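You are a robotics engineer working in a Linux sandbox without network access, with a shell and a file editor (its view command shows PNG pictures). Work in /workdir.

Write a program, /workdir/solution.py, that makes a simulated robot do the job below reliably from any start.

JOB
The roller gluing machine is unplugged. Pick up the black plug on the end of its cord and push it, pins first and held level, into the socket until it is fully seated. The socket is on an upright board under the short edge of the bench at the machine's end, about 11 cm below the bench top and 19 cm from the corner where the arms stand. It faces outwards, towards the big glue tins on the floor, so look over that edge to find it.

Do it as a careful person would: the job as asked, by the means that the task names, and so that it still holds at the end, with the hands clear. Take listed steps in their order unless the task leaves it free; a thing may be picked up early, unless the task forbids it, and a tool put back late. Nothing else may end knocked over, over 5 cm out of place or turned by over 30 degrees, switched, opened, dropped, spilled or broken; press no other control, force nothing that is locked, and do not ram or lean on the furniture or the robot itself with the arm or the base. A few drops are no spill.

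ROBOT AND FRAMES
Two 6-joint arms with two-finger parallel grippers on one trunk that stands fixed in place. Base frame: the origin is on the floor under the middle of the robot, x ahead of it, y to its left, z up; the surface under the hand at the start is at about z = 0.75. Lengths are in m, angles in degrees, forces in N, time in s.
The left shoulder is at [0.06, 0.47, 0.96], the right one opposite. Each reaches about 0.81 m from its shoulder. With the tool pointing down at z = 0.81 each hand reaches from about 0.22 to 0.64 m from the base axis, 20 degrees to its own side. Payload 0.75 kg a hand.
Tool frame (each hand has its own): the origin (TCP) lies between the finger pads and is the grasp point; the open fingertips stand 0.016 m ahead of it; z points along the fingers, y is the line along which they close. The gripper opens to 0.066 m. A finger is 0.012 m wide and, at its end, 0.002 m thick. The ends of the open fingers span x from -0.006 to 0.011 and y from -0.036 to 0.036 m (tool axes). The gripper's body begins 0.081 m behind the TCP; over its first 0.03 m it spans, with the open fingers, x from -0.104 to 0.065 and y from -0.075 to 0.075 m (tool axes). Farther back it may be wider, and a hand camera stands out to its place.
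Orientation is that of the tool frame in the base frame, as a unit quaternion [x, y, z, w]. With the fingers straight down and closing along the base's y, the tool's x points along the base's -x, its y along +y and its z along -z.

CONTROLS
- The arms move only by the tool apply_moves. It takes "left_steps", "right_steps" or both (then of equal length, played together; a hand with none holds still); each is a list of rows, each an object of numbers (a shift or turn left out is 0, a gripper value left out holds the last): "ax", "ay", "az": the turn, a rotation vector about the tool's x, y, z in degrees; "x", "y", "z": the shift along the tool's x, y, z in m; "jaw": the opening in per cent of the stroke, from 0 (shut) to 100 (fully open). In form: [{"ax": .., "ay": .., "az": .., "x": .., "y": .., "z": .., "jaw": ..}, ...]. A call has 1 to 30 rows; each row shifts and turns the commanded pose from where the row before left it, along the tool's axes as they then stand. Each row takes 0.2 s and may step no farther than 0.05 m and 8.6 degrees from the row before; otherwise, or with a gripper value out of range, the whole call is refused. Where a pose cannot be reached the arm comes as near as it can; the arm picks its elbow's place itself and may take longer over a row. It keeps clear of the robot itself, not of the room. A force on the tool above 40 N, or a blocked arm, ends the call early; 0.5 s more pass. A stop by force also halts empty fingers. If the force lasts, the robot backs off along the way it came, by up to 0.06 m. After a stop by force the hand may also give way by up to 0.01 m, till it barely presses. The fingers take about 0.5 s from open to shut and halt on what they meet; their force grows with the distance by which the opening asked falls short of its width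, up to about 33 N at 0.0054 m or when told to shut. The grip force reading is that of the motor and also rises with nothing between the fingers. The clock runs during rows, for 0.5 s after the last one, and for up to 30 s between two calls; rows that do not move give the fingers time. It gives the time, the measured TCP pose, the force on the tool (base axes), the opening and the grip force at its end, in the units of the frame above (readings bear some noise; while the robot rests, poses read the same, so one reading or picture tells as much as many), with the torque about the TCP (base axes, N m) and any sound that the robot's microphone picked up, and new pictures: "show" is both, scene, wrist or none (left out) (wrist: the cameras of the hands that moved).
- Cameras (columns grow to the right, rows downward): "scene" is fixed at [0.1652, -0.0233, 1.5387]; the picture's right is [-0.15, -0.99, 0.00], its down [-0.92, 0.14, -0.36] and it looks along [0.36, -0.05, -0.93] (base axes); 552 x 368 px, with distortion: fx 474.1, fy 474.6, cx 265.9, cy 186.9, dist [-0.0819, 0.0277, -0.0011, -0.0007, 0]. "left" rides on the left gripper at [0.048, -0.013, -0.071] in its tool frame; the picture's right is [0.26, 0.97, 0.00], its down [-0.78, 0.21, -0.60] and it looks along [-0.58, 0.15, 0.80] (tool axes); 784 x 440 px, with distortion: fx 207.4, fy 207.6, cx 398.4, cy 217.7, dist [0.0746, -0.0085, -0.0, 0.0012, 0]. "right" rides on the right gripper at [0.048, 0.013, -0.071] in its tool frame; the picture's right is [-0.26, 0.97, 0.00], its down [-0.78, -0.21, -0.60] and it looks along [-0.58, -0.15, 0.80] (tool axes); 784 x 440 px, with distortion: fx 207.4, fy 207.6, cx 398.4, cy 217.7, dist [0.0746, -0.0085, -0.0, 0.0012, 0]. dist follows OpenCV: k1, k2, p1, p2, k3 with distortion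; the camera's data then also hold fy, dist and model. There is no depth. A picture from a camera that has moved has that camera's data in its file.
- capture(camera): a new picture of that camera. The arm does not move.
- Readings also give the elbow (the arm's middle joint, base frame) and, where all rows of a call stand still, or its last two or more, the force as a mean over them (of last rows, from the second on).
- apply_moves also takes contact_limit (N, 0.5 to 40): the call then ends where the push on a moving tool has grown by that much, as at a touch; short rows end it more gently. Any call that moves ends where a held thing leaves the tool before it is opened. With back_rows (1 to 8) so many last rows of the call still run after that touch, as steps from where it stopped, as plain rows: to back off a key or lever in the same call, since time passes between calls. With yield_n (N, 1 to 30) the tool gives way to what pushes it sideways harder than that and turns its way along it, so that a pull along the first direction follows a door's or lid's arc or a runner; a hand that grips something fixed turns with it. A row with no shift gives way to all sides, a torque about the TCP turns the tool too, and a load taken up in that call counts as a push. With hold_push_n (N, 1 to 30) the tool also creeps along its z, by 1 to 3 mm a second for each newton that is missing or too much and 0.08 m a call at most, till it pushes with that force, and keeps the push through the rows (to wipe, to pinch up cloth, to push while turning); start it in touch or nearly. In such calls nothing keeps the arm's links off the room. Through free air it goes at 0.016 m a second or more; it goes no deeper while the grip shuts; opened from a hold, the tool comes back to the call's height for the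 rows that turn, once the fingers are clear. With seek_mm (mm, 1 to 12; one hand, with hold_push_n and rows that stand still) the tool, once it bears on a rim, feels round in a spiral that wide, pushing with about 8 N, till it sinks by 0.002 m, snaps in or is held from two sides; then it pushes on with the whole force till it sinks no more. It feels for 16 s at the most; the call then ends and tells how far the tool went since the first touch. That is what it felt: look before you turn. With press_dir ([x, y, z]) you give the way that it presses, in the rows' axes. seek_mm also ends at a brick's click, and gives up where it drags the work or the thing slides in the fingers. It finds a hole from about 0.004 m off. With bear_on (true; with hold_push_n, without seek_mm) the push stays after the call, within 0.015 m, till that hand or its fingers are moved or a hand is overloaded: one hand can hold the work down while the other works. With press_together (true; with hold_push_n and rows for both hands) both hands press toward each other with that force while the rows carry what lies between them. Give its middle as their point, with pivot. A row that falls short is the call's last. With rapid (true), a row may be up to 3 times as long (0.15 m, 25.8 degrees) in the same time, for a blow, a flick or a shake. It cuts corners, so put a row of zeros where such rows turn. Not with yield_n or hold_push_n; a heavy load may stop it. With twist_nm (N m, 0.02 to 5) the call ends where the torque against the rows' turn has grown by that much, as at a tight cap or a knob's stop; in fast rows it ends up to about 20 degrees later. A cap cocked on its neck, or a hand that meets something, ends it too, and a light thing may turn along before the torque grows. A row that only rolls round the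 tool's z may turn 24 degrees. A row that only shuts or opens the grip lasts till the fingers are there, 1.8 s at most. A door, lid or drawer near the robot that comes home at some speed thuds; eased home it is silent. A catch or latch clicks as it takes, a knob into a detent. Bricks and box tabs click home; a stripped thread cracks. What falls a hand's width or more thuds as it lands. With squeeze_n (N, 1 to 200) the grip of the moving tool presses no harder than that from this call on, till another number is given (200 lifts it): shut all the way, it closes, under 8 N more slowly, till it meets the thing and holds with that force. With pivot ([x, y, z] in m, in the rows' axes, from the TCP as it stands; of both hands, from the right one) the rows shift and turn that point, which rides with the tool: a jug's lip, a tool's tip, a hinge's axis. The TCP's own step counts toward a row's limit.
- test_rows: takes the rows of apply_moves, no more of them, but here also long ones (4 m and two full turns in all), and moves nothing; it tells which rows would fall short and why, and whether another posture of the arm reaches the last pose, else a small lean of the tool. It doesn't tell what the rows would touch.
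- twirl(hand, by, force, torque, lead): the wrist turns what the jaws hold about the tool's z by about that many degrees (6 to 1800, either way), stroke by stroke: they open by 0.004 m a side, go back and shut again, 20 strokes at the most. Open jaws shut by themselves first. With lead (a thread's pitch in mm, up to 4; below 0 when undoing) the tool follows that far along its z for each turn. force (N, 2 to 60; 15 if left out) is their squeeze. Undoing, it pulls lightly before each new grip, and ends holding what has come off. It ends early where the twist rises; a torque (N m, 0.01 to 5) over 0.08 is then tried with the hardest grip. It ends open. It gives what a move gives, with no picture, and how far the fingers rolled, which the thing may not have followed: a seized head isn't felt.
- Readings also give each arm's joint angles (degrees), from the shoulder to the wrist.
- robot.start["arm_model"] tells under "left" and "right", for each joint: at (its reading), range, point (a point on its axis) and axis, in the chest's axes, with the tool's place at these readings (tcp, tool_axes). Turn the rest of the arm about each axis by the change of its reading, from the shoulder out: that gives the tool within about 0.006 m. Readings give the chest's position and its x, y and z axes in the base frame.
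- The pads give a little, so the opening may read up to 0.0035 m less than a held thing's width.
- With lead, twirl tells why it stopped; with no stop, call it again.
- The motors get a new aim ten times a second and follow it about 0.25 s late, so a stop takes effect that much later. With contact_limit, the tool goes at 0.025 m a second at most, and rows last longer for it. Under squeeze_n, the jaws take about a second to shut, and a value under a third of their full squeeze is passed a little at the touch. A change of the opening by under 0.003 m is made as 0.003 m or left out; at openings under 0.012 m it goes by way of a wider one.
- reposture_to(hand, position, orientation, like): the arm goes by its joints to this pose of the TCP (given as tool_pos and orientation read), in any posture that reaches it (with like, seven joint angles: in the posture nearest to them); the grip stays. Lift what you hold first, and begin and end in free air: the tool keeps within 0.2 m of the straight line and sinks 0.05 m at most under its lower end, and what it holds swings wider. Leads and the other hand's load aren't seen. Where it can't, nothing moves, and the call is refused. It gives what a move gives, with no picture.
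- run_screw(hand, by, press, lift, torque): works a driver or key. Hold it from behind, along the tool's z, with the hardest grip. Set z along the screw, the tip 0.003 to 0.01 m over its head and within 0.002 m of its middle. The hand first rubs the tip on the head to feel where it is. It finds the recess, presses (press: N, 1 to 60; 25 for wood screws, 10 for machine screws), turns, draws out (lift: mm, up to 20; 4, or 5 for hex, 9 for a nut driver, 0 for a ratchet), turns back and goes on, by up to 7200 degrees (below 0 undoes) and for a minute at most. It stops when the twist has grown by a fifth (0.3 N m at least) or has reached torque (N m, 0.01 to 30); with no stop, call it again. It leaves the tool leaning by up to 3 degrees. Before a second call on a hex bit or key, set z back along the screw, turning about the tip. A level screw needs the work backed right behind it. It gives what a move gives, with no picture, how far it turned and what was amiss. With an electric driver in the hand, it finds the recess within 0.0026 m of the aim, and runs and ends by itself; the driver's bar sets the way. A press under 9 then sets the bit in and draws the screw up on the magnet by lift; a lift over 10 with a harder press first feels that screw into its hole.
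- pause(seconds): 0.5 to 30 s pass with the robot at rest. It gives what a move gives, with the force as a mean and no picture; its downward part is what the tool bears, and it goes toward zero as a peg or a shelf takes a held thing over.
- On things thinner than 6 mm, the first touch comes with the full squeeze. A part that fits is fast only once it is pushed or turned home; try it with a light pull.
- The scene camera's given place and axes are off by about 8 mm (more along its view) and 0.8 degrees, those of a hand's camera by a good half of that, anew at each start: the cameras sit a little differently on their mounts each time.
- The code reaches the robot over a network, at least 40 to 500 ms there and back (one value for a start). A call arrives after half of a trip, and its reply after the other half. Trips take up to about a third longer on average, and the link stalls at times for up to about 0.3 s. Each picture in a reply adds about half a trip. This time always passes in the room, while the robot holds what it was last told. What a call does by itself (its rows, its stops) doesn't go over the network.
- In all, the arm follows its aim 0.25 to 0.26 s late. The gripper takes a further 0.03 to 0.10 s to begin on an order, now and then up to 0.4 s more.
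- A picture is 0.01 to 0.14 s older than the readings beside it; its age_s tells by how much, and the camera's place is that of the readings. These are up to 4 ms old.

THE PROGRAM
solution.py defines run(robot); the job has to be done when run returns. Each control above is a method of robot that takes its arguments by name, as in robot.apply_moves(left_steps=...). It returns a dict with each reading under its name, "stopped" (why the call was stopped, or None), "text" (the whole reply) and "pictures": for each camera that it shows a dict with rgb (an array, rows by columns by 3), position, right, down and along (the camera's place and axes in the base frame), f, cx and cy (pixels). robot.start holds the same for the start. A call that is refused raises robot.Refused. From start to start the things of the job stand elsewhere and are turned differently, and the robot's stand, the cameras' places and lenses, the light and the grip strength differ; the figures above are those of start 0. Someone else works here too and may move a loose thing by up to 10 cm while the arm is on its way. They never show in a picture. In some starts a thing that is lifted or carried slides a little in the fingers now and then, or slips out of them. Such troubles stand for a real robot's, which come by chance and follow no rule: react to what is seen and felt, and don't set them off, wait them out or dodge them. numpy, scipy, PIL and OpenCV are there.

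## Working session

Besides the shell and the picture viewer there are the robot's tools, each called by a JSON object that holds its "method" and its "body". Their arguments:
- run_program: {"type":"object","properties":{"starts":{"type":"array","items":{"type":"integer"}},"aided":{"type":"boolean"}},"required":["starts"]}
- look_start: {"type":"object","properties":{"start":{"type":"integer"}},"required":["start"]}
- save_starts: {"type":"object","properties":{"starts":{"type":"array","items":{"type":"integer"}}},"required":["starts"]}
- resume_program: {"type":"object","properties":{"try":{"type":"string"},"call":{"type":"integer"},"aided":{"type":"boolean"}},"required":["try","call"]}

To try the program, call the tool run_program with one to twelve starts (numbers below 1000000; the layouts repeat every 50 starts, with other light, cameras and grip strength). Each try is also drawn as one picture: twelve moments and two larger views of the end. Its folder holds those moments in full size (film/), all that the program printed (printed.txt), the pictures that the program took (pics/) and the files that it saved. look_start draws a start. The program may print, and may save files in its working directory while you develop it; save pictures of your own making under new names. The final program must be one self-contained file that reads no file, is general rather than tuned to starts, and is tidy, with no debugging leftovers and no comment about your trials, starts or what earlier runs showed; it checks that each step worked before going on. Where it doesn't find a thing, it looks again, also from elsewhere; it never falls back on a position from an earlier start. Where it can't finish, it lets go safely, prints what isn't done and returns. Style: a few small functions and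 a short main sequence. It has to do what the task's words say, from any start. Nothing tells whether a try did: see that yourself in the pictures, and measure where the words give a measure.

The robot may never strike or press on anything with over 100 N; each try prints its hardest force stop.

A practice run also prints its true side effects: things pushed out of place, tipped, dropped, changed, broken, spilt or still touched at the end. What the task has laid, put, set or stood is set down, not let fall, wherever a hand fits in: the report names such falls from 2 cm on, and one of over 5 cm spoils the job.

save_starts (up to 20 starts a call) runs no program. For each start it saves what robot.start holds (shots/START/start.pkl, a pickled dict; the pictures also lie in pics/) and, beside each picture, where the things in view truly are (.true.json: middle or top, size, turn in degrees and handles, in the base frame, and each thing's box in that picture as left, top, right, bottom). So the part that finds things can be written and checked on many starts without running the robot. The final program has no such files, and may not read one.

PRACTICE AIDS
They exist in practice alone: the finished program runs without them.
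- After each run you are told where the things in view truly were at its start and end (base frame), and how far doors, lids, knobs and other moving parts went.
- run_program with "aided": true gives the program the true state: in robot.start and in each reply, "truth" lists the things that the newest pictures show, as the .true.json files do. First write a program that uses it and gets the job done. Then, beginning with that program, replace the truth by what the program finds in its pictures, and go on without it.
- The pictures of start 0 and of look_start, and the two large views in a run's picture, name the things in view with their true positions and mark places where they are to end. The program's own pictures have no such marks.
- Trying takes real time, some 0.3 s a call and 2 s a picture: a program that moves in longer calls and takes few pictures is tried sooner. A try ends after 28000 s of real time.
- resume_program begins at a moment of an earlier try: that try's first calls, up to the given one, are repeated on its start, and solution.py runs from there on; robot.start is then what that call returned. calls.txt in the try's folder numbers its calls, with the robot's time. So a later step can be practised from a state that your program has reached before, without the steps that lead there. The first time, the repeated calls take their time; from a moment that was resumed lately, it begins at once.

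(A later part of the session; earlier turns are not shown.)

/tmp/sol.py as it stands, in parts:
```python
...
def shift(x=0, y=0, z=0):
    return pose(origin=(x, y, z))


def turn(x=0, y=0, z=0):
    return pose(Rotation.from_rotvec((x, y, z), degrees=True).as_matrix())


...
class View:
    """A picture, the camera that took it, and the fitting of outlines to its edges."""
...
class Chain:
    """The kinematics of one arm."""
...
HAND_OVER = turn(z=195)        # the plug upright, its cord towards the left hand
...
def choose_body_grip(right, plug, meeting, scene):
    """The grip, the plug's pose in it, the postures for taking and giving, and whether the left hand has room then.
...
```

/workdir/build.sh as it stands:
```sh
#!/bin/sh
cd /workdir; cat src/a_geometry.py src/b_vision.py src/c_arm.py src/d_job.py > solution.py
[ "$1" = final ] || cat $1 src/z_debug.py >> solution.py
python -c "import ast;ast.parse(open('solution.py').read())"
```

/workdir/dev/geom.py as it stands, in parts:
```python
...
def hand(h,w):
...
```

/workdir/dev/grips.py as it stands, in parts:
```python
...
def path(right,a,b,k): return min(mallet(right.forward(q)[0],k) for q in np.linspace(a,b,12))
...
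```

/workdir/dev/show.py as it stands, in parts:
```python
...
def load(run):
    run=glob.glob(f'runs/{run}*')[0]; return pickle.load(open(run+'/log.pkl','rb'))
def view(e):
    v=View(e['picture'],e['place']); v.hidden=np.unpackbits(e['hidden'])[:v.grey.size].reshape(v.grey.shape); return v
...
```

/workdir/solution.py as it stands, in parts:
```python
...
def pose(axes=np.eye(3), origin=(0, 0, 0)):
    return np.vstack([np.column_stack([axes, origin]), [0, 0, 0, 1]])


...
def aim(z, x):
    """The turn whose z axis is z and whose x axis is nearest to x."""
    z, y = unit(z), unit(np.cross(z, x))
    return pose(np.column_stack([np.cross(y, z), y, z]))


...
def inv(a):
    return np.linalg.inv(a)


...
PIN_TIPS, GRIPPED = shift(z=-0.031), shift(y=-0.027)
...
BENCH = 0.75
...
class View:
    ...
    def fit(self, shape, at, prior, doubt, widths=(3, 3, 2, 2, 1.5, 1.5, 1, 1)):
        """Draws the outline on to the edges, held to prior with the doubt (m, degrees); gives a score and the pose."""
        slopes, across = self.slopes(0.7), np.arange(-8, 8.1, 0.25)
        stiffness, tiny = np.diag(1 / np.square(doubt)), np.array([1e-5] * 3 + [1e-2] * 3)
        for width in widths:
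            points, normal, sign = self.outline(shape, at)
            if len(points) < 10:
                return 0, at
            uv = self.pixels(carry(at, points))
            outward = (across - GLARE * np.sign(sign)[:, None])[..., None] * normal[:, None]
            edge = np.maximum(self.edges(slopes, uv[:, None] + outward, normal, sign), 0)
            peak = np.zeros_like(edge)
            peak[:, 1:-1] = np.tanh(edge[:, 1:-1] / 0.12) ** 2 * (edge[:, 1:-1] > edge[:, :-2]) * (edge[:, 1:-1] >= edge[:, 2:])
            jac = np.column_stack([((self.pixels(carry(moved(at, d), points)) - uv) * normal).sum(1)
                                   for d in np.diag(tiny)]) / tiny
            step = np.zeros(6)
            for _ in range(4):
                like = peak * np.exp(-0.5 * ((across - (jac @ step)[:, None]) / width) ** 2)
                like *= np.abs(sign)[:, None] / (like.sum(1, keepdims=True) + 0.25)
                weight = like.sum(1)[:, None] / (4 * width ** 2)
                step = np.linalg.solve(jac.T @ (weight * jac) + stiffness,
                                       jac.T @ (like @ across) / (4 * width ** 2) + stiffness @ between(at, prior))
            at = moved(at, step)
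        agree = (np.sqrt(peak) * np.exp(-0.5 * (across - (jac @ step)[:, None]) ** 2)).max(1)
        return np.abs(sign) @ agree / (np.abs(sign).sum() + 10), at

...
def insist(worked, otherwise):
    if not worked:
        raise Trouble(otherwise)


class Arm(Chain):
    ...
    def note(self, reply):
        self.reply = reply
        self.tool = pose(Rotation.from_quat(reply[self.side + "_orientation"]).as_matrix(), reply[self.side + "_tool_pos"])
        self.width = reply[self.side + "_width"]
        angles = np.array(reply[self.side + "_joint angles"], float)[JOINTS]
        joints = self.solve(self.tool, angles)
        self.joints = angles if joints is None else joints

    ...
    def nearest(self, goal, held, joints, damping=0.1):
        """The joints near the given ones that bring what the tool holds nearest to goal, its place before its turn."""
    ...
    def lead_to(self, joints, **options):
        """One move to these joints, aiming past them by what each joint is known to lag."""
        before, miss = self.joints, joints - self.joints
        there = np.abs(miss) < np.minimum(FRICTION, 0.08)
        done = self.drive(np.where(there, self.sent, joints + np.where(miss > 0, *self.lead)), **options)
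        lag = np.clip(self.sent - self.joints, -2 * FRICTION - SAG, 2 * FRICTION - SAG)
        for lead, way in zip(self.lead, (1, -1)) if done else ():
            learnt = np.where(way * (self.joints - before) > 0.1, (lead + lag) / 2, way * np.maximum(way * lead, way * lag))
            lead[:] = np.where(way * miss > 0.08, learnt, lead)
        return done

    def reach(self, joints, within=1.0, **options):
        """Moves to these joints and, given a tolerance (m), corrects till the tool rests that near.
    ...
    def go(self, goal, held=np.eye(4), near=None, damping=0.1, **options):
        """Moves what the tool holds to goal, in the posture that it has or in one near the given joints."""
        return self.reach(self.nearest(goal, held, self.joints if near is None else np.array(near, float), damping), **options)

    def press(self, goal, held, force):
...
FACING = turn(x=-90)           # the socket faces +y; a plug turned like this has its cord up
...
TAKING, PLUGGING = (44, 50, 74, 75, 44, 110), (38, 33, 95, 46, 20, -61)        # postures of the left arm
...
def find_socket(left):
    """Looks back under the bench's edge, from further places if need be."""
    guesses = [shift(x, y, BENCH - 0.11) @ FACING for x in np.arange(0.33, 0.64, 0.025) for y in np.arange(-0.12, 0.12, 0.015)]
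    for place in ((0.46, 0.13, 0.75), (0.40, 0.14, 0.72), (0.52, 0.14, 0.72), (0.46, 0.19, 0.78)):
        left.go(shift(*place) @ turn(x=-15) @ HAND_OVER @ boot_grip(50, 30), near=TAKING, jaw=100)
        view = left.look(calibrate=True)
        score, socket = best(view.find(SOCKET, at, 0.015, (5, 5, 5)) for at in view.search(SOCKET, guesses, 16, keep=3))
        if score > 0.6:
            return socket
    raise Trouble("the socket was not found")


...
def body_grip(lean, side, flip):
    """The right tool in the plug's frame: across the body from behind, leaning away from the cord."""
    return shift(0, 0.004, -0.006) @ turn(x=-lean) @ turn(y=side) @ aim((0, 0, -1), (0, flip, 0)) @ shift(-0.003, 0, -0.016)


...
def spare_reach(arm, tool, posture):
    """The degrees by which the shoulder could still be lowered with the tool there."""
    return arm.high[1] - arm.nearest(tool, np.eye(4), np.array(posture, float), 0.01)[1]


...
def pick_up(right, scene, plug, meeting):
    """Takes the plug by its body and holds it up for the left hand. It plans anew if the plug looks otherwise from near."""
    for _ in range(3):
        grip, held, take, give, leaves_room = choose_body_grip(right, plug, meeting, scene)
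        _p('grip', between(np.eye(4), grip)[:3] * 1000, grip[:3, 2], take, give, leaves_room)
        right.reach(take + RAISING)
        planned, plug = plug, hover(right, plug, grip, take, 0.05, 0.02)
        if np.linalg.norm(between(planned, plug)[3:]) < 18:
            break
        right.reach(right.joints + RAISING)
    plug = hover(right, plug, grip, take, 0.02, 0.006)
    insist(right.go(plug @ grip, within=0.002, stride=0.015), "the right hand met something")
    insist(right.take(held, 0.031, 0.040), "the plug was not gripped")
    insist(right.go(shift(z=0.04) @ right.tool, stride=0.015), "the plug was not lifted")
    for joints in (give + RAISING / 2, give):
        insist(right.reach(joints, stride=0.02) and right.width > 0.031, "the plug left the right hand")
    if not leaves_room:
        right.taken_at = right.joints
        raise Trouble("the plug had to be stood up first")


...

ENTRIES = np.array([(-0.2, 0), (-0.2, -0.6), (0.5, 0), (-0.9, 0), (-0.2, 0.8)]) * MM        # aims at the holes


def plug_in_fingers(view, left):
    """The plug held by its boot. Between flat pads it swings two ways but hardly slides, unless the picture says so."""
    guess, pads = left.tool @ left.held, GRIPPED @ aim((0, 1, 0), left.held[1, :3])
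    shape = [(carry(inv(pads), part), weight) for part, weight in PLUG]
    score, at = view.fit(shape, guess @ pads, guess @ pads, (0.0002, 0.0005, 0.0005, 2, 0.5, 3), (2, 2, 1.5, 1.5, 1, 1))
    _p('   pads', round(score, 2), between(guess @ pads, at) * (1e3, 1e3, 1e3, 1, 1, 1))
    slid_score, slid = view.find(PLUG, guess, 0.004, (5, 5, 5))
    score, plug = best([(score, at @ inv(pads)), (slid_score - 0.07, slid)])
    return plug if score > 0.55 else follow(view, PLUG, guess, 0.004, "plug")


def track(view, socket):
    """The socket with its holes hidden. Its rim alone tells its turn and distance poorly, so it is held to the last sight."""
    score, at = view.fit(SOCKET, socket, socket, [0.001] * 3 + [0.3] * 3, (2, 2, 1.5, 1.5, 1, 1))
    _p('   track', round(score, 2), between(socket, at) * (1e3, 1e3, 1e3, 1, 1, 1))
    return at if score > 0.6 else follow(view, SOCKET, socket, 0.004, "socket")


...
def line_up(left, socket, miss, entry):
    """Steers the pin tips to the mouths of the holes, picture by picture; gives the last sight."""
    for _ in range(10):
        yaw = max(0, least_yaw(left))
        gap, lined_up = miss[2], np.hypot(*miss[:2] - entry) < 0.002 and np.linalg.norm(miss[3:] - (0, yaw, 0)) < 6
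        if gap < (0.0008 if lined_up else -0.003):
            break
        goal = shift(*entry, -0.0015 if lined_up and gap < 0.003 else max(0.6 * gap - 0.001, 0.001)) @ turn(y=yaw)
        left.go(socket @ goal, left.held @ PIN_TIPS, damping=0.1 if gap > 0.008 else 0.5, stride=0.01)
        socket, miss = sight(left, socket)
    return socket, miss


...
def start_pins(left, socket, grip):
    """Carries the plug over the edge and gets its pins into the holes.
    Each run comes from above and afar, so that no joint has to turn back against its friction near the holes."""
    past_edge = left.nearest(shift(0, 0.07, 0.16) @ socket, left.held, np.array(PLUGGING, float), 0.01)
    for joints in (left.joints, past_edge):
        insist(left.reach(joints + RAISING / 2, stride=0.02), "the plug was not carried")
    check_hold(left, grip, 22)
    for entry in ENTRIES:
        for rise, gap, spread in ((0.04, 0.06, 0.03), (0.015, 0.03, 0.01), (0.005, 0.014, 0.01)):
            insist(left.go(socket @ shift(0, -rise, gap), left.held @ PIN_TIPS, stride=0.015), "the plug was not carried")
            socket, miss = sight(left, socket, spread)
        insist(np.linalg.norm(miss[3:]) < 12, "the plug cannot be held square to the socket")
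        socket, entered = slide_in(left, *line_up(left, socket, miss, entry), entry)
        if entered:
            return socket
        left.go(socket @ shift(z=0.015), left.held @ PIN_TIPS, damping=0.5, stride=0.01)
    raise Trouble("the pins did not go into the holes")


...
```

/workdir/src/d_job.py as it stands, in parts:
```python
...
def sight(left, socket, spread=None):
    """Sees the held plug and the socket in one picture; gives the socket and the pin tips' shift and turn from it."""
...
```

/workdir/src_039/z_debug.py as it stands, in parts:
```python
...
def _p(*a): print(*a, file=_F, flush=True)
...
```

```bash
cd /workdir && ./build.sh final && cp solution.py /tmp/sol.py && ./build.sh && cat > /tmp/sw.py <<'E'
import pickle,sys,numpy as np
sys.path.insert(0,'/tmp'); import sol; from sol import *
np.set_printoptions(precision=0,suppress=True,linewidth=200)
st=pickle.load(open('shots/0/start.pkl','rb')); R=Chain(st,'right')
scene=View(st['pictures']['scene'])
sol.clutter_round=lambda v,s: np.zeros(v.grey.shape,np.uint8)
for sock,xy in (((0.48,0.048),(0.515,-0.05)),((0.48,0.048),(0.445,0.02)),((0.43,-0.052),(0.31,-0.22))):
    meeting=shift(sock[0]-0.06,sock[1]-0.1,0.82)@HAND_OVER
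    print(xy)
    for yaw in range(-180,180,30):
        out=[]
        for tilt in (0,27,-45):
            plug=shift(*xy,0.778)@turn(z=yaw)@turn(x=tilt)
            try:
                g,h,take,give,room=choose_body_grip(R,plug,meeting,scene)
                out.append(f'j2 {take[1]:3.0f} el {take[2]:3.0f} j5 {take[4]:3.0f} lean {np.degrees(np.arctan2(-g[1,2],-g[2,2])):4.0f} {"R" if room else "-"}')
            except Trouble: out.append('OUT'.ljust(32))
        print(f'{yaw:5d}',' | '.join(out))
E
python /tmp/sw.py
```

```text
(0.515, -0.05)
 -180 j2  58 el  50 j5  61 lean   20 R | j2  58 el  48 j5  63 lean   45 R | j2  54 el  70 j5  46 lean   -0 R
 -150 j2  62 el  42 j5  69 lean   20 R | j2  65 el  33 j5  75 lean   30 R | j2  67 el  43 j5  71 lean   -0 R
 -120 j2  65 el  36 j5  73 lean   10 R | j2  64 el  36 j5  72 lean   20 R | j2  67 el  29 j5  78 lean  -45 -
  -90 j2  66 el  33 j5  74 lean   -0 R | j2  60 el  44 j5  64 lean   10 R | j2  64 el  37 j5  72 lean  -45 -
  -60 j2  48 el  73 j5  31 lean  -30 - | j2  66 el  31 j5  76 lean   20 R | OUT                             
  -30 j2  49 el  72 j5  33 lean  -30 - | j2  67 el  30 j5  76 lean   20 R | OUT                             
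    0 j2  65 el  35 j5  72 lean   -0 R | j2  62 el  40 j5  69 lean   20 R | j2  63 el  39 j5  70 lean  -45 -
   30 j2  68 el  31 j5  77 lean   20 R | j2  64 el  35 j5  73 lean   20 R | j2  67 el  30 j5  77 lean  -45 -
   60 j2  68 el  32 j5  77 lean   30 R | j2  65 el  34 j5  75 lean   30 R | j2  61 el  43 j5  67 lean  -30 -
   90 j2  57 el  53 j5  58 lean   20 R | j2  57 el  51 j5  61 lean   45 R | j2  60 el  46 j5  64 lean  -30 -
  120 j2  52 el  62 j5  47 lean   20 R | j2  52 el  60 j5  50 lean   45 R | j2  56 el  54 j5  56 lean  -30 -
  150 j2  52 el  62 j5  48 lean   20 R | j2  53 el  60 j5  51 lean   45 R | j2  46 el  88 j5  16 lean   -0 R
(0.445, 0.02)
 -180 j2  57 el  53 j5  57 lean   20 R | j2  57 el  51 j5  59 lean   45 R | j2  51 el  76 j5  37 lean   -0 R
 -150 j2  66 el  37 j5  73 lean   30 R | j2  68 el  28 j5  79 lean   45 R | j2  67 el  42 j5  71 lean   -0 R
 -120 j2  67 el  34 j5  74 lean   20 R | j2  67 el  29 j5  77 lean   20 R | j2  64 el  38 j5  71 lean  -30 -
  -90 j2  65 el  35 j5  72 lean   -0 R | j2  64 el  36 j5  70 lean   10 R | j2  64 el  38 j5  70 lean  -45 -
  -60 j2  50 el  69 j5  35 lean  -30 - | j2  58 el  49 j5  58 lean   10 R | OUT                             
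  -30 j2  49 el  72 j5  30 lean  -30 - | j2  69 el  26 j5  78 lean   20 R | OUT                             
    0 j2  53 el  62 j5  46 lean  -30 - | j2  64 el  36 j5  71 lean   20 R | j2  68 el  30 j5  76 lean  -45 -
   30 j2  68 el  30 j5  76 lean   10 R | j2  65 el  34 j5  73 lean   20 R | j2  61 el  43 j5  65 lean  -45 -
   60 j2  66 el  34 j5  74 lean   20 R | j2  66 el  33 j5  75 lean   45 R | j2  66 el  33 j5  74 lean  -30 -
   90 j2  61 el  45 j5  65 lean   20 R | j2  61 el  43 j5  67 lean   45 R | j2  64 el  38 j5  70 lean  -30 -
  120 j2  54 el  59 j5  50 lean   20 R | j2  54 el  57 j5  53 lean   45 R | j2  57 el  51 j5  58 lean  -30 -
  150 j2  52 el  61 j5  47 lean   20 R | j2  53 el  59 j5  50 lean   45 R | j2  46 el  94 j5  17 lean   10 R
(0.31, -0.22)
 -180 j2  17 el 131 j5  26 lean   20 R | j2  23 el 116 j5  47 lean   20 R | j2  25 el 138 j5  41 lean   -0 R
 -150 j2  21 el 122 j5  40 lean   20 R | j2  22 el 118 j5  43 lean   20 R | j2  31 el 121 j5  56 lean   -0 R
 -120 j2  26 el 114 j5  52 lean   20 R | j2  20 el 121 j5  38 lean   20 R | j2  39 el 103 j5  73 lean   -0 R
  -90 j2  30 el 106 j5  61 lean   20 R | j2  19 el 123 j5  34 lean   20 R | j2  46 el  88 j5  87 lean   -0 R
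  -60 j2  33 el 100 j5  66 lean   20 R | j2  18 el 125 j5  31 lean   20 R | j2  50 el  78 j5  96 lean   -0 R
  -30 j2  32 el 102 j5  66 lean   20 R | j2  18 el 125 j5  31 lean   20 R | j2  29 el 106 j5  59 lean  -30 -
    0 j2  30 el 106 j5  61 lean   20 R | j2  19 el 123 j5  34 lean   20 R | j2  28 el 109 j5  55 lean  -30 -
   30 j2  26 el 114 j5  52 lean   20 R | j2  20 el 121 j5  38 lean   20 R | j2  25 el 115 j5  48 lean  -30 -
   60 j2  21 el 122 j5  40 lean   20 R | j2  22 el 118 j5  43 lean   20 R | j2  21 el 122 j5  38 lean  -30 -
   90 j2  17 el 131 j5  26 lean   20 R | j2  23 el 116 j5  47 lean   20 R | j2  18 el 128 j5  27 lean  -30 -
  120 j2  14 el 136 j5  13 lean   20 R | j2  24 el 114 j5  49 lean   20 R | j2  16 el 132 j5  18 lean  -30 -
  150 j2  14 el 136 j5  13 lean   20 R | j2  24 el 114 j5  49 lean   20 R | j2  21 el 150 j5  37 lean   -0 R
```

```bash
cd /workdir && cp -r src src_042 && python - <<'E'
p='src/a_geometry.py'; s=open(p).read()
s='''"""Plugs the roller gluing machine in.

The left hand's camera finds the socket under the bench's edge. The right hand picks the plug up by its body and
holds it out. The left hand takes it by the cord's boot, steers the pins into the holes by sight, lets go, and
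pushes on the plug's back till it clicks home.
"""
'''+s
open(p,'w').write(s)
E
cat > build.sh <<'E'
#!/bin/sh
cd /workdir; cat src/a_geometry.py src/b_vision.py src/c_arm.py src/d_job.py > solution.py
if [ "$1" = final ]; then sed -i '/^ *_p(/d' solution.py; cp solution.py /tmp/sol.py; else cat src/z_debug.py >> solution.py; fi
python -c "import ast;ast.parse(open('solution.py').read())"
E
./build.sh final; grep -n "_p(\|_depth\|open(\|pickle\|truth" solution.py; wc -l solution.py; awk 'length>120{print FNR": "length}' solution.py; python -m pyflakes solution.py 2>&1 | head; python - <<'E'
import ast,re
s=open('/workdir/solution.py').read(); t=ast.parse(s)
names=[n.name for n in ast.walk(t) if isinstance(n,(ast.FunctionDef,ast.ClassDef))]+[n.id for a in t.body if isinstance(a,ast.Assign) for x in a.targets for n in ast.walk(x) if isinstance(n,ast.Name)]
print('unused:',[n for n in names if len(re.findall(r'\b'+n+r'\b',s))<2])
E
```

```text
863 solution.py
218: 128
356: 123
405: 124
422: 127
481: 127
538: 124
597: 129
609: 124
699: 126
770: 122
python3.13: No module named pyflakes
unused: []
```

```bash
cd /workdir && python - <<'E'
import glob
S={p:open(p).read() for p in glob.glob('src/[a-d]_*.py')}
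def rep(a,b):
    hits=[p for p in S if a in S[p]]
    assert len(hits)==1 and S[hits[0]].count(a)==1,(a,hits)
    S[hits[0]]=S[hits[0]].replace(a,b)
rep("""            peak = np.zeros_like(edge)
            peak[:, 1:-1] = np.tanh(edge[:, 1:-1] / 0.12) ** 2 * (edge[:, 1:-1] > edge[:, :-2]) * (edge[:, 1:-1] >= edge[:, 2:])
""","""            peak, inner = np.zeros_like(edge), edge[:, 1:-1]
            peak[:, 1:-1] = np.tanh(inner / 0.12) ** 2 * (inner > edge[:, :-2]) * (inner >= edge[:, 2:])
""")
rep("""        self.tool = pose(Rotation.from_quat(reply[self.side + "_orientation"]).as_matrix(), reply[self.side + "_tool_pos"])
""","""        axes = Rotation.from_quat(reply[self.side + "_orientation"]).as_matrix()
        self.tool = pose(axes, reply[self.side + "_tool_pos"])
""")
rep("""            learnt = np.where(way * (self.joints - before) > 0.1, (lead + lag) / 2, way * np.maximum(way * lead, way * lag))
""","""            followed = way * (self.joints - before) > 0.1
            learnt = np.where(followed, (lead + lag) / 2, way * np.maximum(way * lead, way * lag))
""")
rep("""        return self.reach(self.nearest(goal, held, self.joints if near is None else np.array(near, float), damping), **options)
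""","""        return self.reach(self.nearest(goal, held, self.joints if near is None else near, damping), **options)
""")
rep("np.array(posture, float), 0.01)","posture, 0.01)")
rep("np.array(PLUGGING, float), 0.01)","PLUGGING, 0.01)")
rep("""    guesses = [shift(x, y, BENCH - 0.11) @ FACING for x in np.arange(0.33, 0.64, 0.025) for y in np.arange(-0.12, 0.12, 0.015)]
""","""    guesses = [shift(x, y, BENCH - 0.11) @ FACING
               for x in np.arange(0.33, 0.64, 0.025) for y in np.arange(-0.12, 0.12, 0.015)]
""")
rep("""    return shift(0, 0.004, -0.006) @ turn(x=-lean) @ turn(y=side) @ aim((0, 0, -1), (0, flip, 0)) @ shift(-0.003, 0, -0.016)
""","""    axes = turn(x=-lean) @ turn(y=side) @ aim((0, 0, -1), (0, flip, 0))
    return shift(0, 0.004, -0.006) @ axes @ shift(-0.003, 0, -0.016)
""")
rep('''    """Takes the plug by its body and holds it up for the left hand. It plans anew if the plug looks otherwise from near."""''',
'''    """Takes the plug by its body and holds it out. It plans anew if the plug looks otherwise from near."""''')
rep('''    score, at = view.fit(shape, guess @ pads, guess @ pads, (0.0002, 0.0005, 0.0005, 2, 0.5, 3), (2, 2, 1.5, 1.5, 1, 1))''',
'''    score, at = view.fit(shape, guess @ pads, guess @ pads, (0.0002, 0.0005, 0.0005, 2, 0.5, 3), CLOSE_FIT)''')
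rep('''[0.001] * 3 + [0.3] * 3, (2, 2, 1.5, 1.5, 1, 1))''','''[0.001] * 3 + [0.3] * 3, CLOSE_FIT)''')
rep('''# aims at the holes
''','''# aims at the holes
CLOSE_FIT = (2, 2, 1.5, 1.5, 1, 1)        # pixels within which edges count, round by round, when the guess is good
''')
rep('''        gap, lined_up = miss[2], np.hypot(*miss[:2] - entry) < 0.002 and np.linalg.norm(miss[3:] - (0, yaw, 0)) < 6
''','''        gap, lined_up = miss[2], np.hypot(*miss[:2] - entry) < 0.002 and np.linalg.norm(miss[3:] - (0, yaw, 0)) < 6
''')
rep('''            insist(left.go(socket @ shift(0, -rise, gap), left.held @ PIN_TIPS, stride=0.015), "the plug was not carried")
''','''            done = left.go(socket @ shift(0, -rise, gap), left.held @ PIN_TIPS, stride=0.015)
            insist(done, "the plug was not carried")
''')
for p in S: open(p,'w').write(S[p])
E
./build.sh final; awk 'length>120{print FNR": "$0}' solution.py
```

```text
601:             choices.append((cost + 3 * abs(side) + 0.2 * abs(lean - 25) + 30 * winds, grip, inv(squared), take, give, lean >= 0))
704:     """The socket with its holes hidden. Its rim alone tells its turn and distance poorly, so it is held to the last sight."""
```

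```bash
cd /workdir && python - <<'E'
p='src/d_job.py'; s=open(p).read()
def rep(a,b):
    global s
    assert s.count(a)==1,(a,s.count(a)); s=s.replace(a,b)
rep("""            choices.append((cost + 3 * abs(side) + 0.2 * abs(lean - 25) + 30 * winds, grip, inv(squared), take, give, lean >= 0))
""","""            cost += 3 * abs(side) + 0.2 * abs(lean - 25) + 30 * winds
            choices.append((cost, grip, inv(squared), take, give, lean >= 0))
""")
rep('"""The socket with its holes hidden. Its rim alone tells its turn and distance poorly, so it is held to the last sight."""',
'"""The socket with its holes hidden. Its rim alone tells its pose poorly, so it is held to the last sight."""')
open(p,'w').write(s)
E
./build.sh final; md5sum solution.py
```

```text
fbdd97c35111c464435c620bc009dddc  solution.py
```

{"method": "run_program", "body": {"starts": [30,31,32,33,34,35,36,37,38,39]}}

```text
start 30: the program ran to its end; ended at 190 s after 111 calls; force stops 0; side effects: none; picture: runs/043_start30/film.png
truly, at the start (base frame, m): roller gluing machine plug middle [0.395, -0.012, 0.766], turned -153.0 degrees; socket middle [0.48, -0.002, 0.64], turned -180.0 degrees; wooden mallet middle [0.744, -0.316, 0.804], turned 151.0 degrees; white work tray middle [0.615, -0.385, 0.765], turned 90.0 degrees; tangle of rubber bands middle [0.687, -0.204, 0.769], turned 105.0 degrees; tangle of rubber bands middle [0.665, -0.12, 0.769], turned 105.0 degrees; tangle of rubber bands middle [0.709, -0.285, 0.769], turned 105.0 degrees; rubber band tin middle [0.716, -0.195, 0.769], turned 105.0 degrees; tangle of rubber bands middle [0.745, -0.187, 0.769], turned 105.0 degrees; tangle of rubber bands middle [0.723, -0.105, 0.769], turned 105.0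 degrees; tangle of rubber bands middle [0.767, -0.269, 0.769], turned 105.0 degrees; glue pot lid middle [0.77, -0.409, 0.834], turned 90.0 degrees; yellow glue pot middle [0.77, -0.409, 0.793], turned 90.0 degrees; yellow pull ring middle [0.721, -0.459, 0.752], turned 98.0 degrees; batch card middle [0.602, -0.57, 0.759], turned 99.0 degrees; glued block of batch cards middle [0.598, -0.575, 0.755], turned 92.0 degrees
truly, at the end (base frame, m): roller gluing machine plug middle [0.48, 0.012, 0.64], turned 0.0 degrees; socket middle [0.48, -0.002, 0.64], turned -180.0 degrees; roller gluing machine cord middle [0.671, 0.002, 0.576]; tangle of rubber bands middle [0.665, -0.12, 0.769], turned 105.0 degrees; tangle of rubber bands middle [0.723, -0.105, 0.769], turned 105.0 degrees; white work tray middle [0.615, -0.385, 0.765], turned 90.0 degrees; batch card middle [0.602, -0.57, 0.759], turned 99.0 degrees; glued block of batch cards middle [0.598, -0.575, 0.755], turned 92.0 degrees; tangle of rubber bands middle [0.687, -0.204, 0.769], turned 105.0 degrees; wooden mallet middle [0.744, -0.316, 0.804], turned 151.0 degrees; rubber band tin middle [0.716, -0.195, 0.769], turned 105.0 degrees; rubber stamp middle [0.595, -0.7, 0.79], turned 90.0 degrees; tangle of rubber bands middle [0.745, -0.187, 0.769], turned 105.0 degrees
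Once more: the plug had to be stood up first.
The plug is seated in the socket.

start 31: the program ran to its end; ended at 113 s after 73 calls; force stops 0; side effects: none; picture: runs/043_start31/film.png
truly, at the start (base frame, m): roller gluing machine plug middle [0.419, -0.185, 0.771], turned 162.0 degrees; socket middle [0.48, -0.052, 0.64], turned -180.0 degrees; wooden mallet middle [0.744, -0.366, 0.804], turned 151.0 degrees; white work tray middle [0.615, -0.435, 0.765], turned 90.0 degrees; tangle of rubber bands middle [0.709, -0.335, 0.769], turned 105.0 degrees; tangle of rubber bands middle [0.687, -0.254, 0.769], turned 105.0 degrees; glue pot lid middle [0.77, -0.459, 0.834], turned 90.0 degrees; tangle of rubber bands middle [0.665, -0.17, 0.769], turned 105.0 degrees; batch card middle [0.602, -0.62, 0.759], turned 99.0 degrees; rubber band tin middle [0.716, -0.245, 0.769], turned 105.0 degrees; glued block of batch cards middle [0.598, -0.625, 0.755], turned 92.0 degrees; yellow pull ring middle [0.721, -0.509, 0.752], turned 98.0 degrees; yellow glue pot middle [0.77, -0.459, 0.793], turned 90.0 degrees; tangle of rubber bands middle [0.767, -0.319, 0.769], turned 105.0 degrees; tangle of rubber bands middle [0.745, -0.237, 0.769], turned 105.0 degrees; tangle of rubber bands middle [0.723, -0.155, 0.769], turned 105.0 degrees
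truly, at the end (base frame, m): roller gluing machine plug middle [0.48, -0.038, 0.64], turned 0.0 degrees; socket middle [0.48, -0.052, 0.64], turned -180.0 degrees; tangle of rubber bands middle [0.665, -0.17, 0.769], turned 105.0 degrees; roller gluing machine cord middle [0.695, -0.064, 0.573]; tangle of rubber bands middle [0.723, -0.155, 0.769], turned 105.0 degrees; white work tray middle [0.615, -0.435, 0.765], turned 90.0 degrees; wooden mallet middle [0.744, -0.366, 0.804], turned 151.0 degrees; batch card middle [0.602, -0.62, 0.759], turned 99.0 degrees; glued block of batch cards middle [0.598, -0.625, 0.755], turned 92.0 degrees; tangle of rubber bands middle [0.687, -0.254, 0.769], turned 105.0 degrees; rubber band tin middle [0.716, -0.245, 0.769], turned 105.0 degrees; tangle of rubber bands middle [0.745, -0.237, 0.769], turned 105.0 degrees
The plug is seated in the socket.

start 32: the program ran to its end; ended at 138 s after 86 calls; force stops 0; side effects: none; picture: runs/043_start32/film.png
truly, at the start (base frame, m): roller gluing machine plug middle [0.5, -0.162, 0.771], turned 171.0 degrees; socket middle [0.53, -0.002, 0.64], turned -180.0 degrees; wooden mallet middle [0.794, -0.316, 0.804], turned 151.0 degrees; white work tray middle [0.665, -0.385, 0.765], turned 90.0 degrees; tangle of rubber bands middle [0.737, -0.204, 0.769], turned 105.0 degrees; tangle of rubber bands middle [0.715, -0.12, 0.769], turned 105.0 degrees; tangle of rubber bands middle [0.759, -0.285, 0.769], turned 105.0 degrees; batch card middle [0.652, -0.57, 0.759], turned 99.0 degrees; rubber band tin middle [0.766, -0.195, 0.769], turned 105.0 degrees
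truly, at the end (base frame, m): roller gluing machine plug middle [0.53, 0.012, 0.64], turned 0.0 degrees; socket middle [0.53, -0.002, 0.64], turned -180.0 degrees; roller gluing machine cord middle [0.747, -0.009, 0.576]; tangle of rubber bands middle [0.773, -0.105, 0.769], turned 105.0 degrees; rubber band tin middle [0.766, -0.195, 0.769], turned 105.0 degrees; white work tray middle [0.665, -0.385, 0.765], turned 90.0 degrees; batch card middle [0.652, -0.57, 0.759], turned 99.0 degrees; glued block of batch cards middle [0.648, -0.575, 0.755], turned 92.0 degrees; wooden mallet middle [0.794, -0.316, 0.804], turned 151.0 degrees
The plug is seated in the socket.

start 33: the program ran to its end; ended at 310 s after 141 calls; force stops 0; side effects: gluer plug was dropped, not set down; picture: runs/043_start33/film.png
truly, at the start (base frame, m): roller gluing machine plug middle [0.407, -0.079, 0.771], turned 175.0 degrees; socket middle [0.53, -0.002, 0.64], turned -180.0 degrees
truly, at the end (base frame, m): roller gluing machine plug middle [0.507, -0.089, 0.769], turned 180.0 degrees; socket middle [0.53, -0.002, 0.64], turned -180.0 degrees; white work tray middle [0.665, -0.385, 0.765], turned 90.0 degrees; batch card middle [0.652, -0.57, 0.759], turned 99.0 degrees; glued block of batch cards middle [0.648, -0.575, 0.755], turned 92.0 degrees
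Once more: the plug left the right hand.
Once more: the plug is out of reach.
Once more: the plug is out of reach.
Once more: the plug had to be stood up first.
Once more: the plug is not where it should be.
The plug is not seated: the plug is not where it should be.

start 34: the program ran to its end; ended at 278 s after 177 calls; force stops 0; side effects: none; picture: runs/043_start34/film.png
truly, at the start (base frame, m): roller gluing machine plug middle [0.436, -0.042, 0.771], turned -11.0 degrees; socket middle [0.48, -0.002, 0.64], turned -180.0 degrees; wooden mallet middle [0.744, -0.316, 0.804], turned 151.0 degrees; tangle of rubber bands middle [0.665, -0.12, 0.769], turned 105.0 degrees
truly, at the end (base frame, m): roller gluing machine plug middle [0.48, 0.016, 0.64], turned 2.0 degrees; socket middle [0.48, -0.002, 0.64], turned -180.0 degrees; white work tray middle [0.615, -0.385, 0.765], turned 90.0 degrees; batch card middle [0.602, -0.57, 0.759], turned 99.0 degrees; glued block of batch cards middle [0.598, -0.575, 0.755], turned 92.0 degrees; wooden mallet middle [0.744, -0.316, 0.804], turned 151.0 degrees; rubber stamp middle [0.595, -0.7, 0.79], turned 90.0 degrees
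Once more: the plug had to be stood up first.
The plug is not seated: the plug is in the socket but did not click home.

start 35: the program ran to its end; ended at 127 s after 72 calls; force stops 0; side effects: none; picture: runs/043_start35/film.png
truly, at the start (base frame, m): roller gluing machine plug middle [0.463, -0.051, 0.769], turned 13.0 degrees; socket middle [0.48, 0.048, 0.64], turned -180.0 degrees; wooden mallet middle [0.744, -0.266, 0.804], turned 151.0 degrees
truly, at the end (base frame, m): roller gluing machine plug middle [0.48, 0.062, 0.64], turned 0.0 degrees; socket middle [0.48, 0.048, 0.64], turned -180.0 degrees; tangle of rubber bands middle [0.665, -0.07, 0.769], turned 105.0 degrees; roller gluing machine cord middle [0.701, 0.027, 0.563]; batch card middle [0.602, -0.52, 0.759], turned 99.0 degrees; glued block of batch cards middle [0.598, -0.525, 0.755], turned 92.0 degrees; white work tray middle [0.615, -0.335, 0.765], turned 90.0 degrees; rubber stamp middle [0.595, -0.65, 0.79], turned 90.0 degrees; tangle of rubber bands middle [0.687, -0.154, 0.769], turned 105.0 degrees; rubber band tin middle [0.716, -0.145, 0.769], turned 105.0 degrees; wooden mallet middle [0.744, -0.266, 0.804], turned 151.0 degrees
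The plug is seated in the socket.

start 36: the program ran to its end; ended at 138 s after 75 calls; force stops 1, the hardest at 40 N; side effects: none; picture: runs/043_start36/film.png
truly, at the start (base frame, m): roller gluing machine plug middle [0.415, -0.125, 0.771], turned 162.0 degrees; socket middle [0.43, -0.002, 0.64], turned -180.0 degrees; wooden mallet middle [0.695, -0.316, 0.804], turned 151.0 degrees; tangle of rubber bands middle [0.615, -0.12, 0.769], turned 105.0 degrees; tangle of rubber bands middle [0.637, -0.203, 0.769], turned 105.0 degrees; white work tray middle [0.565, -0.385, 0.765], turned 90.0 degrees; tangle of rubber bands middle [0.659, -0.284, 0.769], turned 105.0 degrees; rubber band tin middle [0.666, -0.194, 0.769], turned 105.0 degrees; tangle of rubber bands middle [0.673, -0.105, 0.769], turned 105.0 degrees; tangle of rubber bands middle [0.695, -0.187, 0.769], turned 105.0 degrees; tangle of rubber bands middle [0.717, -0.269, 0.769], turned 105.0 degrees; glue pot lid middle [0.72, -0.408, 0.834], turned 90.0 degrees
truly, at the end (base frame, m): roller gluing machine plug middle [0.43, 0.012, 0.64], turned 0.0 degrees; socket middle [0.43, -0.002, 0.64], turned -180.0 degrees; tangle of rubber bands middle [0.615, -0.12, 0.769], turned 105.0 degrees; roller gluing machine cord middle [0.65, -0.009, 0.574]; white work tray middle [0.565, -0.385, 0.765], turned 90.0 degrees; batch card middle [0.552, -0.57, 0.759], turned 99.0 degrees; glued block of batch cards middle [0.548, -0.575, 0.755], turned 92.0 degrees; tangle of rubber bands middle [0.673, -0.105, 0.769], turned 105.0 degrees; wooden mallet middle [0.695, -0.316, 0.804], turned 151.0 degrees; rubber stamp middle [0.545, -0.7, 0.79], turned 90.0 degrees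; tangle of rubber bands middle [0.637, -0.203, 0.769], turned 105.0 degrees; rubber band tin middle [0.666, -0.194, 0.769], turned 105.0 degrees; yellow pull ring middle [0.672, -0.459, 0.752], turned 98.0 degrees; glue pot lid middle [0.72, -0.408, 0.834], turned 90.0 degrees; tangle of rubber bands middle [0.659, -0.284, 0.769], turned 105.0 degrees; tangle of rubber bands middle [0.695, -0.187, 0.769], turned 105.0 degrees
The plug is seated in the socket.

start 37: the program ran to its end; ended at 271 s after 105 calls; force stops 0; side effects: none; picture: runs/043_start37/film.png
truly, at the start (base frame, m): roller gluing machine plug middle [0.582, -0.006, 0.771], turned 119.0 degrees; socket middle [0.53, 0.048, 0.64], turned -180.0 degrees; wooden mallet middle [0.795, -0.266, 0.804], turned 151.0 degrees; white work tray middle [0.665, -0.335, 0.765], turned 90.0 degrees; tangle of rubber bands middle [0.715, -0.07, 0.769], turned 105.0 degrees; tangle of rubber bands middle [0.737, -0.153, 0.769], turned 105.0 degrees; tangle of rubber bands middle [0.759, -0.234, 0.769], turned 105.0 degrees
truly, at the end (base frame, m): roller gluing machine plug middle [0.598, 0.014, 0.772], turned 147.0 degrees; socket middle [0.53, 0.048, 0.64], turned -180.0 degrees; batch card middle [0.652, -0.52, 0.759], turned 99.0 degrees; glued block of batch cards middle [0.648, -0.525, 0.755], turned 92.0 degrees; white work tray middle [0.665, -0.335, 0.765], turned 90.0 degrees; rubber stamp middle [0.645, -0.65, 0.79], turned 90.0 degrees
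Once more: the plug left the right hand.
Once more: the plug is out of reach.
Once more: the plug is out of reach.
Once more: the plug is out of reach.
Once more: the plug is out of reach.
The plug is not seated: the plug is out of reach.

start 38: the program ran to its end; ended at 130 s after 74 calls; force stops 0; side effects: none; picture: runs/043_start38/film.png
truly, at the start (base frame, m): roller gluing machine plug middle [0.495, -0.105, 0.77], turned 35.0 degrees; socket middle [0.48, 0.048, 0.64], turned -180.0 degrees; wooden mallet middle [0.744, -0.266, 0.804], turned 151.0 degrees; tangle of rubber bands middle [0.665, -0.07, 0.769], turned 105.0 degrees
truly, at the end (base frame, m): roller gluing machine plug middle [0.48, 0.062, 0.64], turned 0.0 degrees; socket middle [0.48, 0.048, 0.64], turned -180.0 degrees; roller gluing machine cord middle [0.704, 0.066, 0.579]; tangle of rubber bands middle [0.665, -0.07, 0.769], turned 105.0 degrees; tangle of rubber bands middle [0.723, -0.055, 0.769], turned 105.0 degrees; batch card middle [0.602, -0.52, 0.759], turned 99.0 degrees; glued block of batch cards middle [0.598, -0.525, 0.755], turned 92.0 degrees; white work tray middle [0.615, -0.335, 0.765], turned 90.0 degrees; rubber stamp middle [0.595, -0.65, 0.79], turned 90.0 degrees; tangle of rubber bands middle [0.687, -0.154, 0.769], turned 105.0 degrees; rubber band tin middle [0.716, -0.145, 0.769], turned 105.0 degrees; wooden mallet middle [0.744, -0.266, 0.804], turned 151.0 degrees
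The plug is seated in the socket.

start 39: the program ran to its end; ended at 127 s after 82 calls; force stops 0; side effects: none; picture: runs/043_start39/film.png
truly, at the start (base frame, m): roller gluing machine plug middle [0.328, -0.098, 0.771], turned -141.0 degrees; socket middle [0.43, -0.002, 0.64], turned -180.0 degrees; wooden mallet middle [0.695, -0.316, 0.804], turned 151.0 degrees; white work tray middle [0.565, -0.385, 0.765], turned 90.0 degrees; tangle of rubber bands middle [0.615, -0.12, 0.769], turned 105.0 degrees; tangle of rubber bands middle [0.637, -0.203, 0.769], turned 105.0 degrees; tangle of rubber bands middle [0.659, -0.284, 0.769], turned 105.0 degrees; roller gluing machine cord middle [0.519, 0.007, 0.648]; rubber band tin middle [0.666, -0.194, 0.769], turned 105.0 degrees; tangle of rubber bands middle [0.673, -0.105, 0.769], turned 105.0 degrees; tangle of rubber bands middle [0.695, -0.187, 0.769], turned 105.0 degrees
truly, at the end (base frame, m): roller gluing machine plug middle [0.43, 0.012, 0.64], turned -1.0 degrees; socket middle [0.43, -0.002, 0.64], turned -180.0 degrees; roller gluing machine cord middle [0.572, 0.023, 0.684]; tangle of rubber bands middle [0.615, -0.12, 0.769], turned 105.0 degrees; white work tray middle [0.565, -0.385, 0.765], turned 90.0 degrees; batch card middle [0.552, -0.57, 0.759], turned 99.0 degrees; glued block of batch cards middle [0.548, -0.575, 0.755], turned 92.0 degrees; tangle of rubber bands middle [0.673, -0.105, 0.769], turned 105.0 degrees; wooden mallet middle [0.695, -0.316, 0.804], turned 151.0 degrees; tangle of rubber bands middle [0.637, -0.203, 0.769], turned 105.0 degrees; rubber band tin middle [0.666, -0.194, 0.769], turned 105.0 degrees; yellow pull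 ring middle [0.672, -0.459, 0.752], turned 98.0 degrees; glue pot lid middle [0.72, -0.408, 0.834], turned 90.0 degrees; tangle of rubber bands middle [0.695, -0.187, 0.769], turned 105.0 degrees; tangle of rubber bands middle [0.659, -0.284, 0.769], turned 105.0 degrees; tally sheet middle [0.687, -0.557, 0.764], its own corners [[0.773, -0.627, 0.763], [0.782, -0.499, 0.764], [0.602, -0.487, 0.764], [0.593, -0.615, 0.763]], 100% lying open
The plug is seated in the socket.
```

View /workdir/runs/043_start33/film.png

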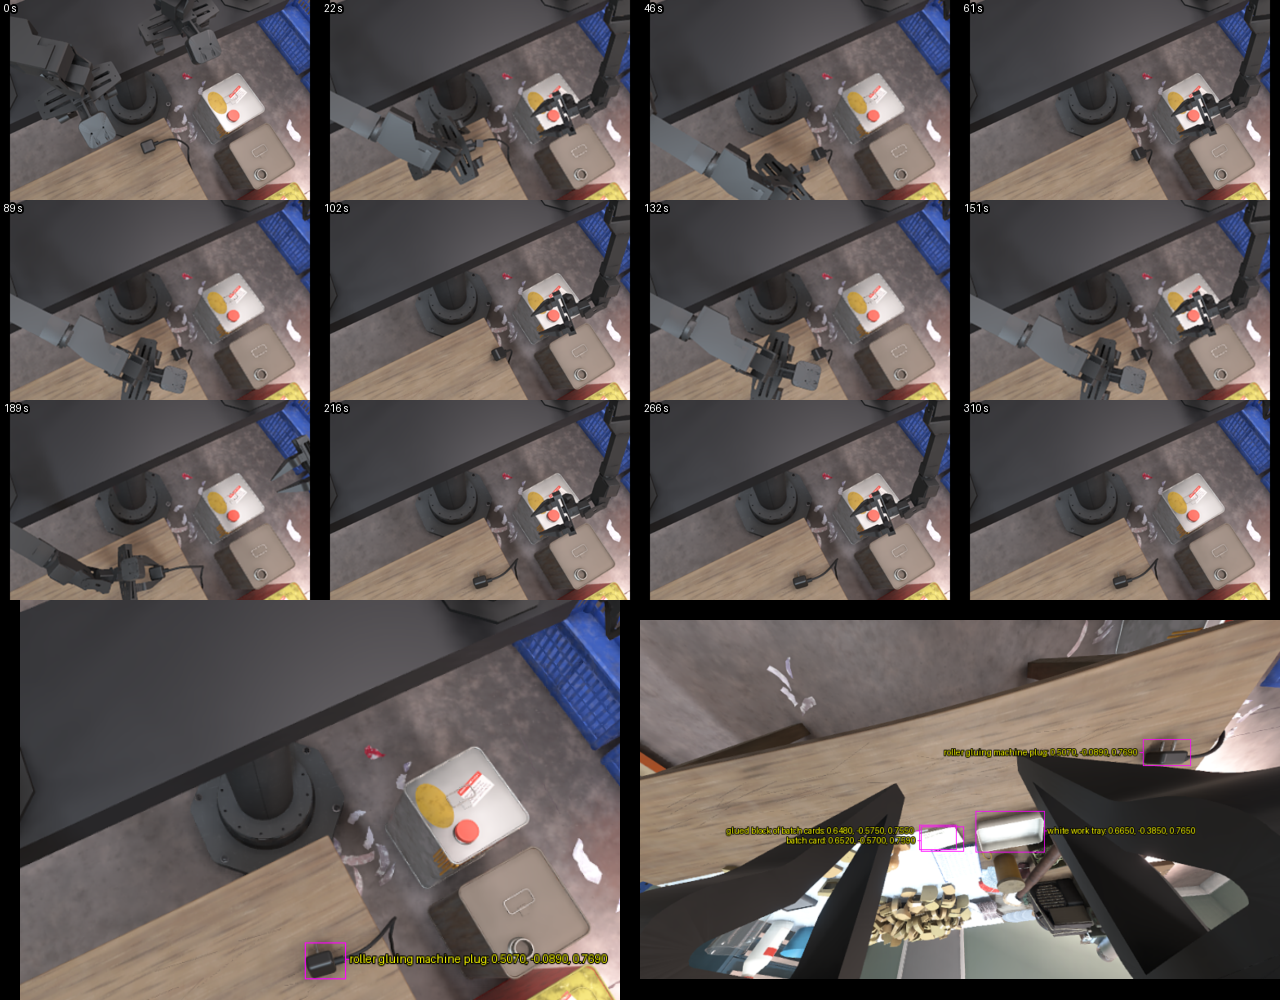

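View /workdir/runs/043_start37/film.png

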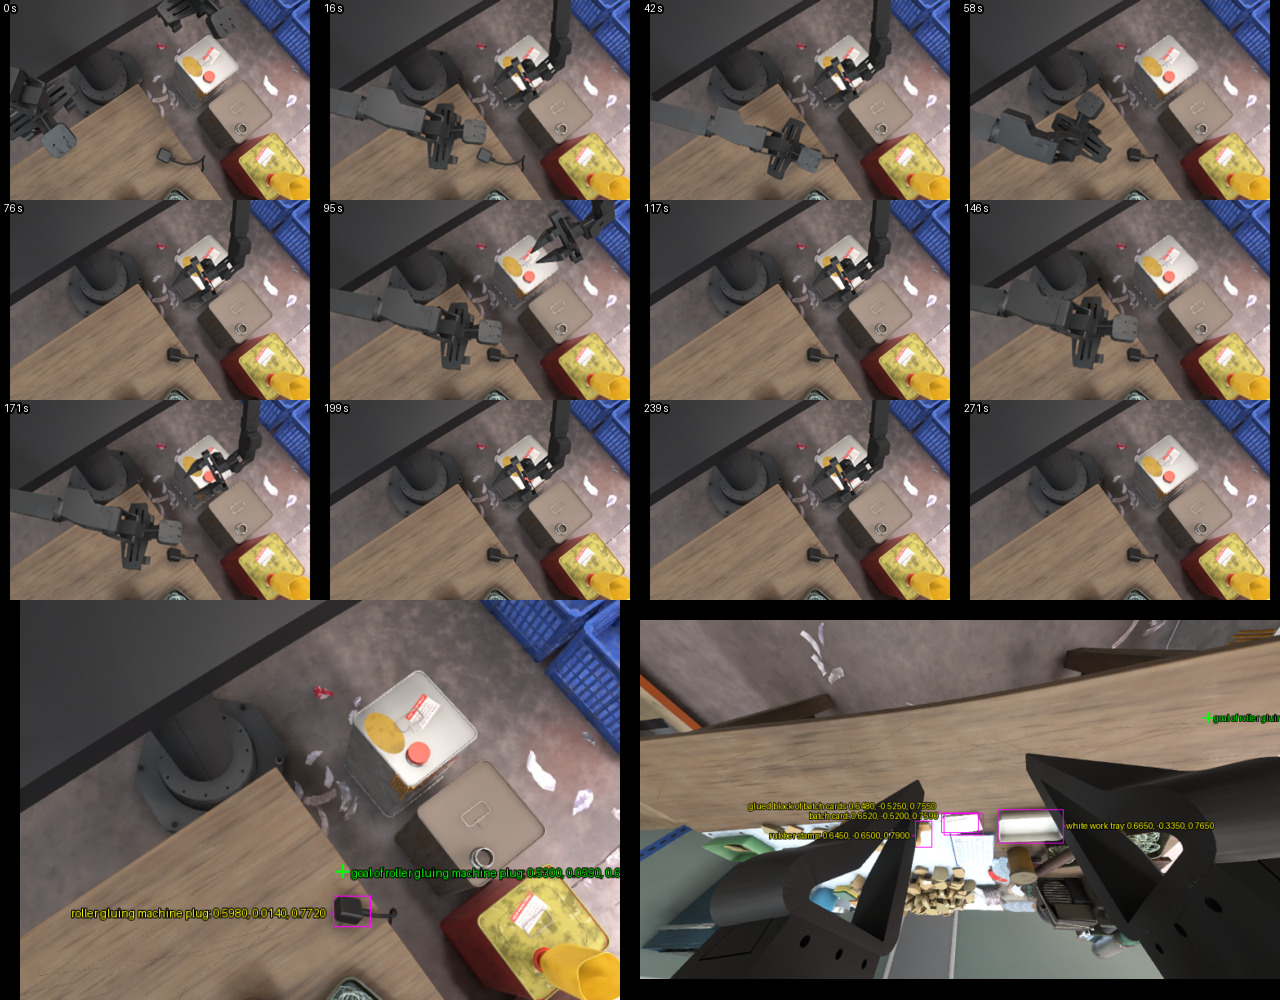

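```bash
cd /workdir && cp -r src src_043 && head -30 runs/043_start33/calls.txt | cut -c1-200; ./build.sh
```

```text
1 2.5 s apply_moves
2 7.6 s apply_moves
3 8.3 s apply_moves
4 9.8 s capture
5 12.9 s apply_moves
6 13.7 s apply_moves
7 21.5 s apply_moves
8 23.0 s apply_moves
9 23.8 s apply_moves
10 25.6 s apply_moves
11 26.4 s apply_moves
12 28.2 s apply_moves
13 29.0 s apply_moves
14 30.4 s apply_moves
15 31.6 s apply_moves
16 33.9 s apply_moves
17 35.8 s apply_moves
18 38.2 s apply_moves
19 39.5 s apply_moves
20 41.0 s apply_moves
21 42.2 s apply_moves
22 46.4 s apply_moves
23 48.0 s apply_moves
24 49.6 s apply_moves
25 51.0 s apply_moves
26 54.0 s apply_moves
27 58.7 s apply_moves
28 59.5 s apply_moves
29 61.0 s capture
30 63.9 s apply_moves
```

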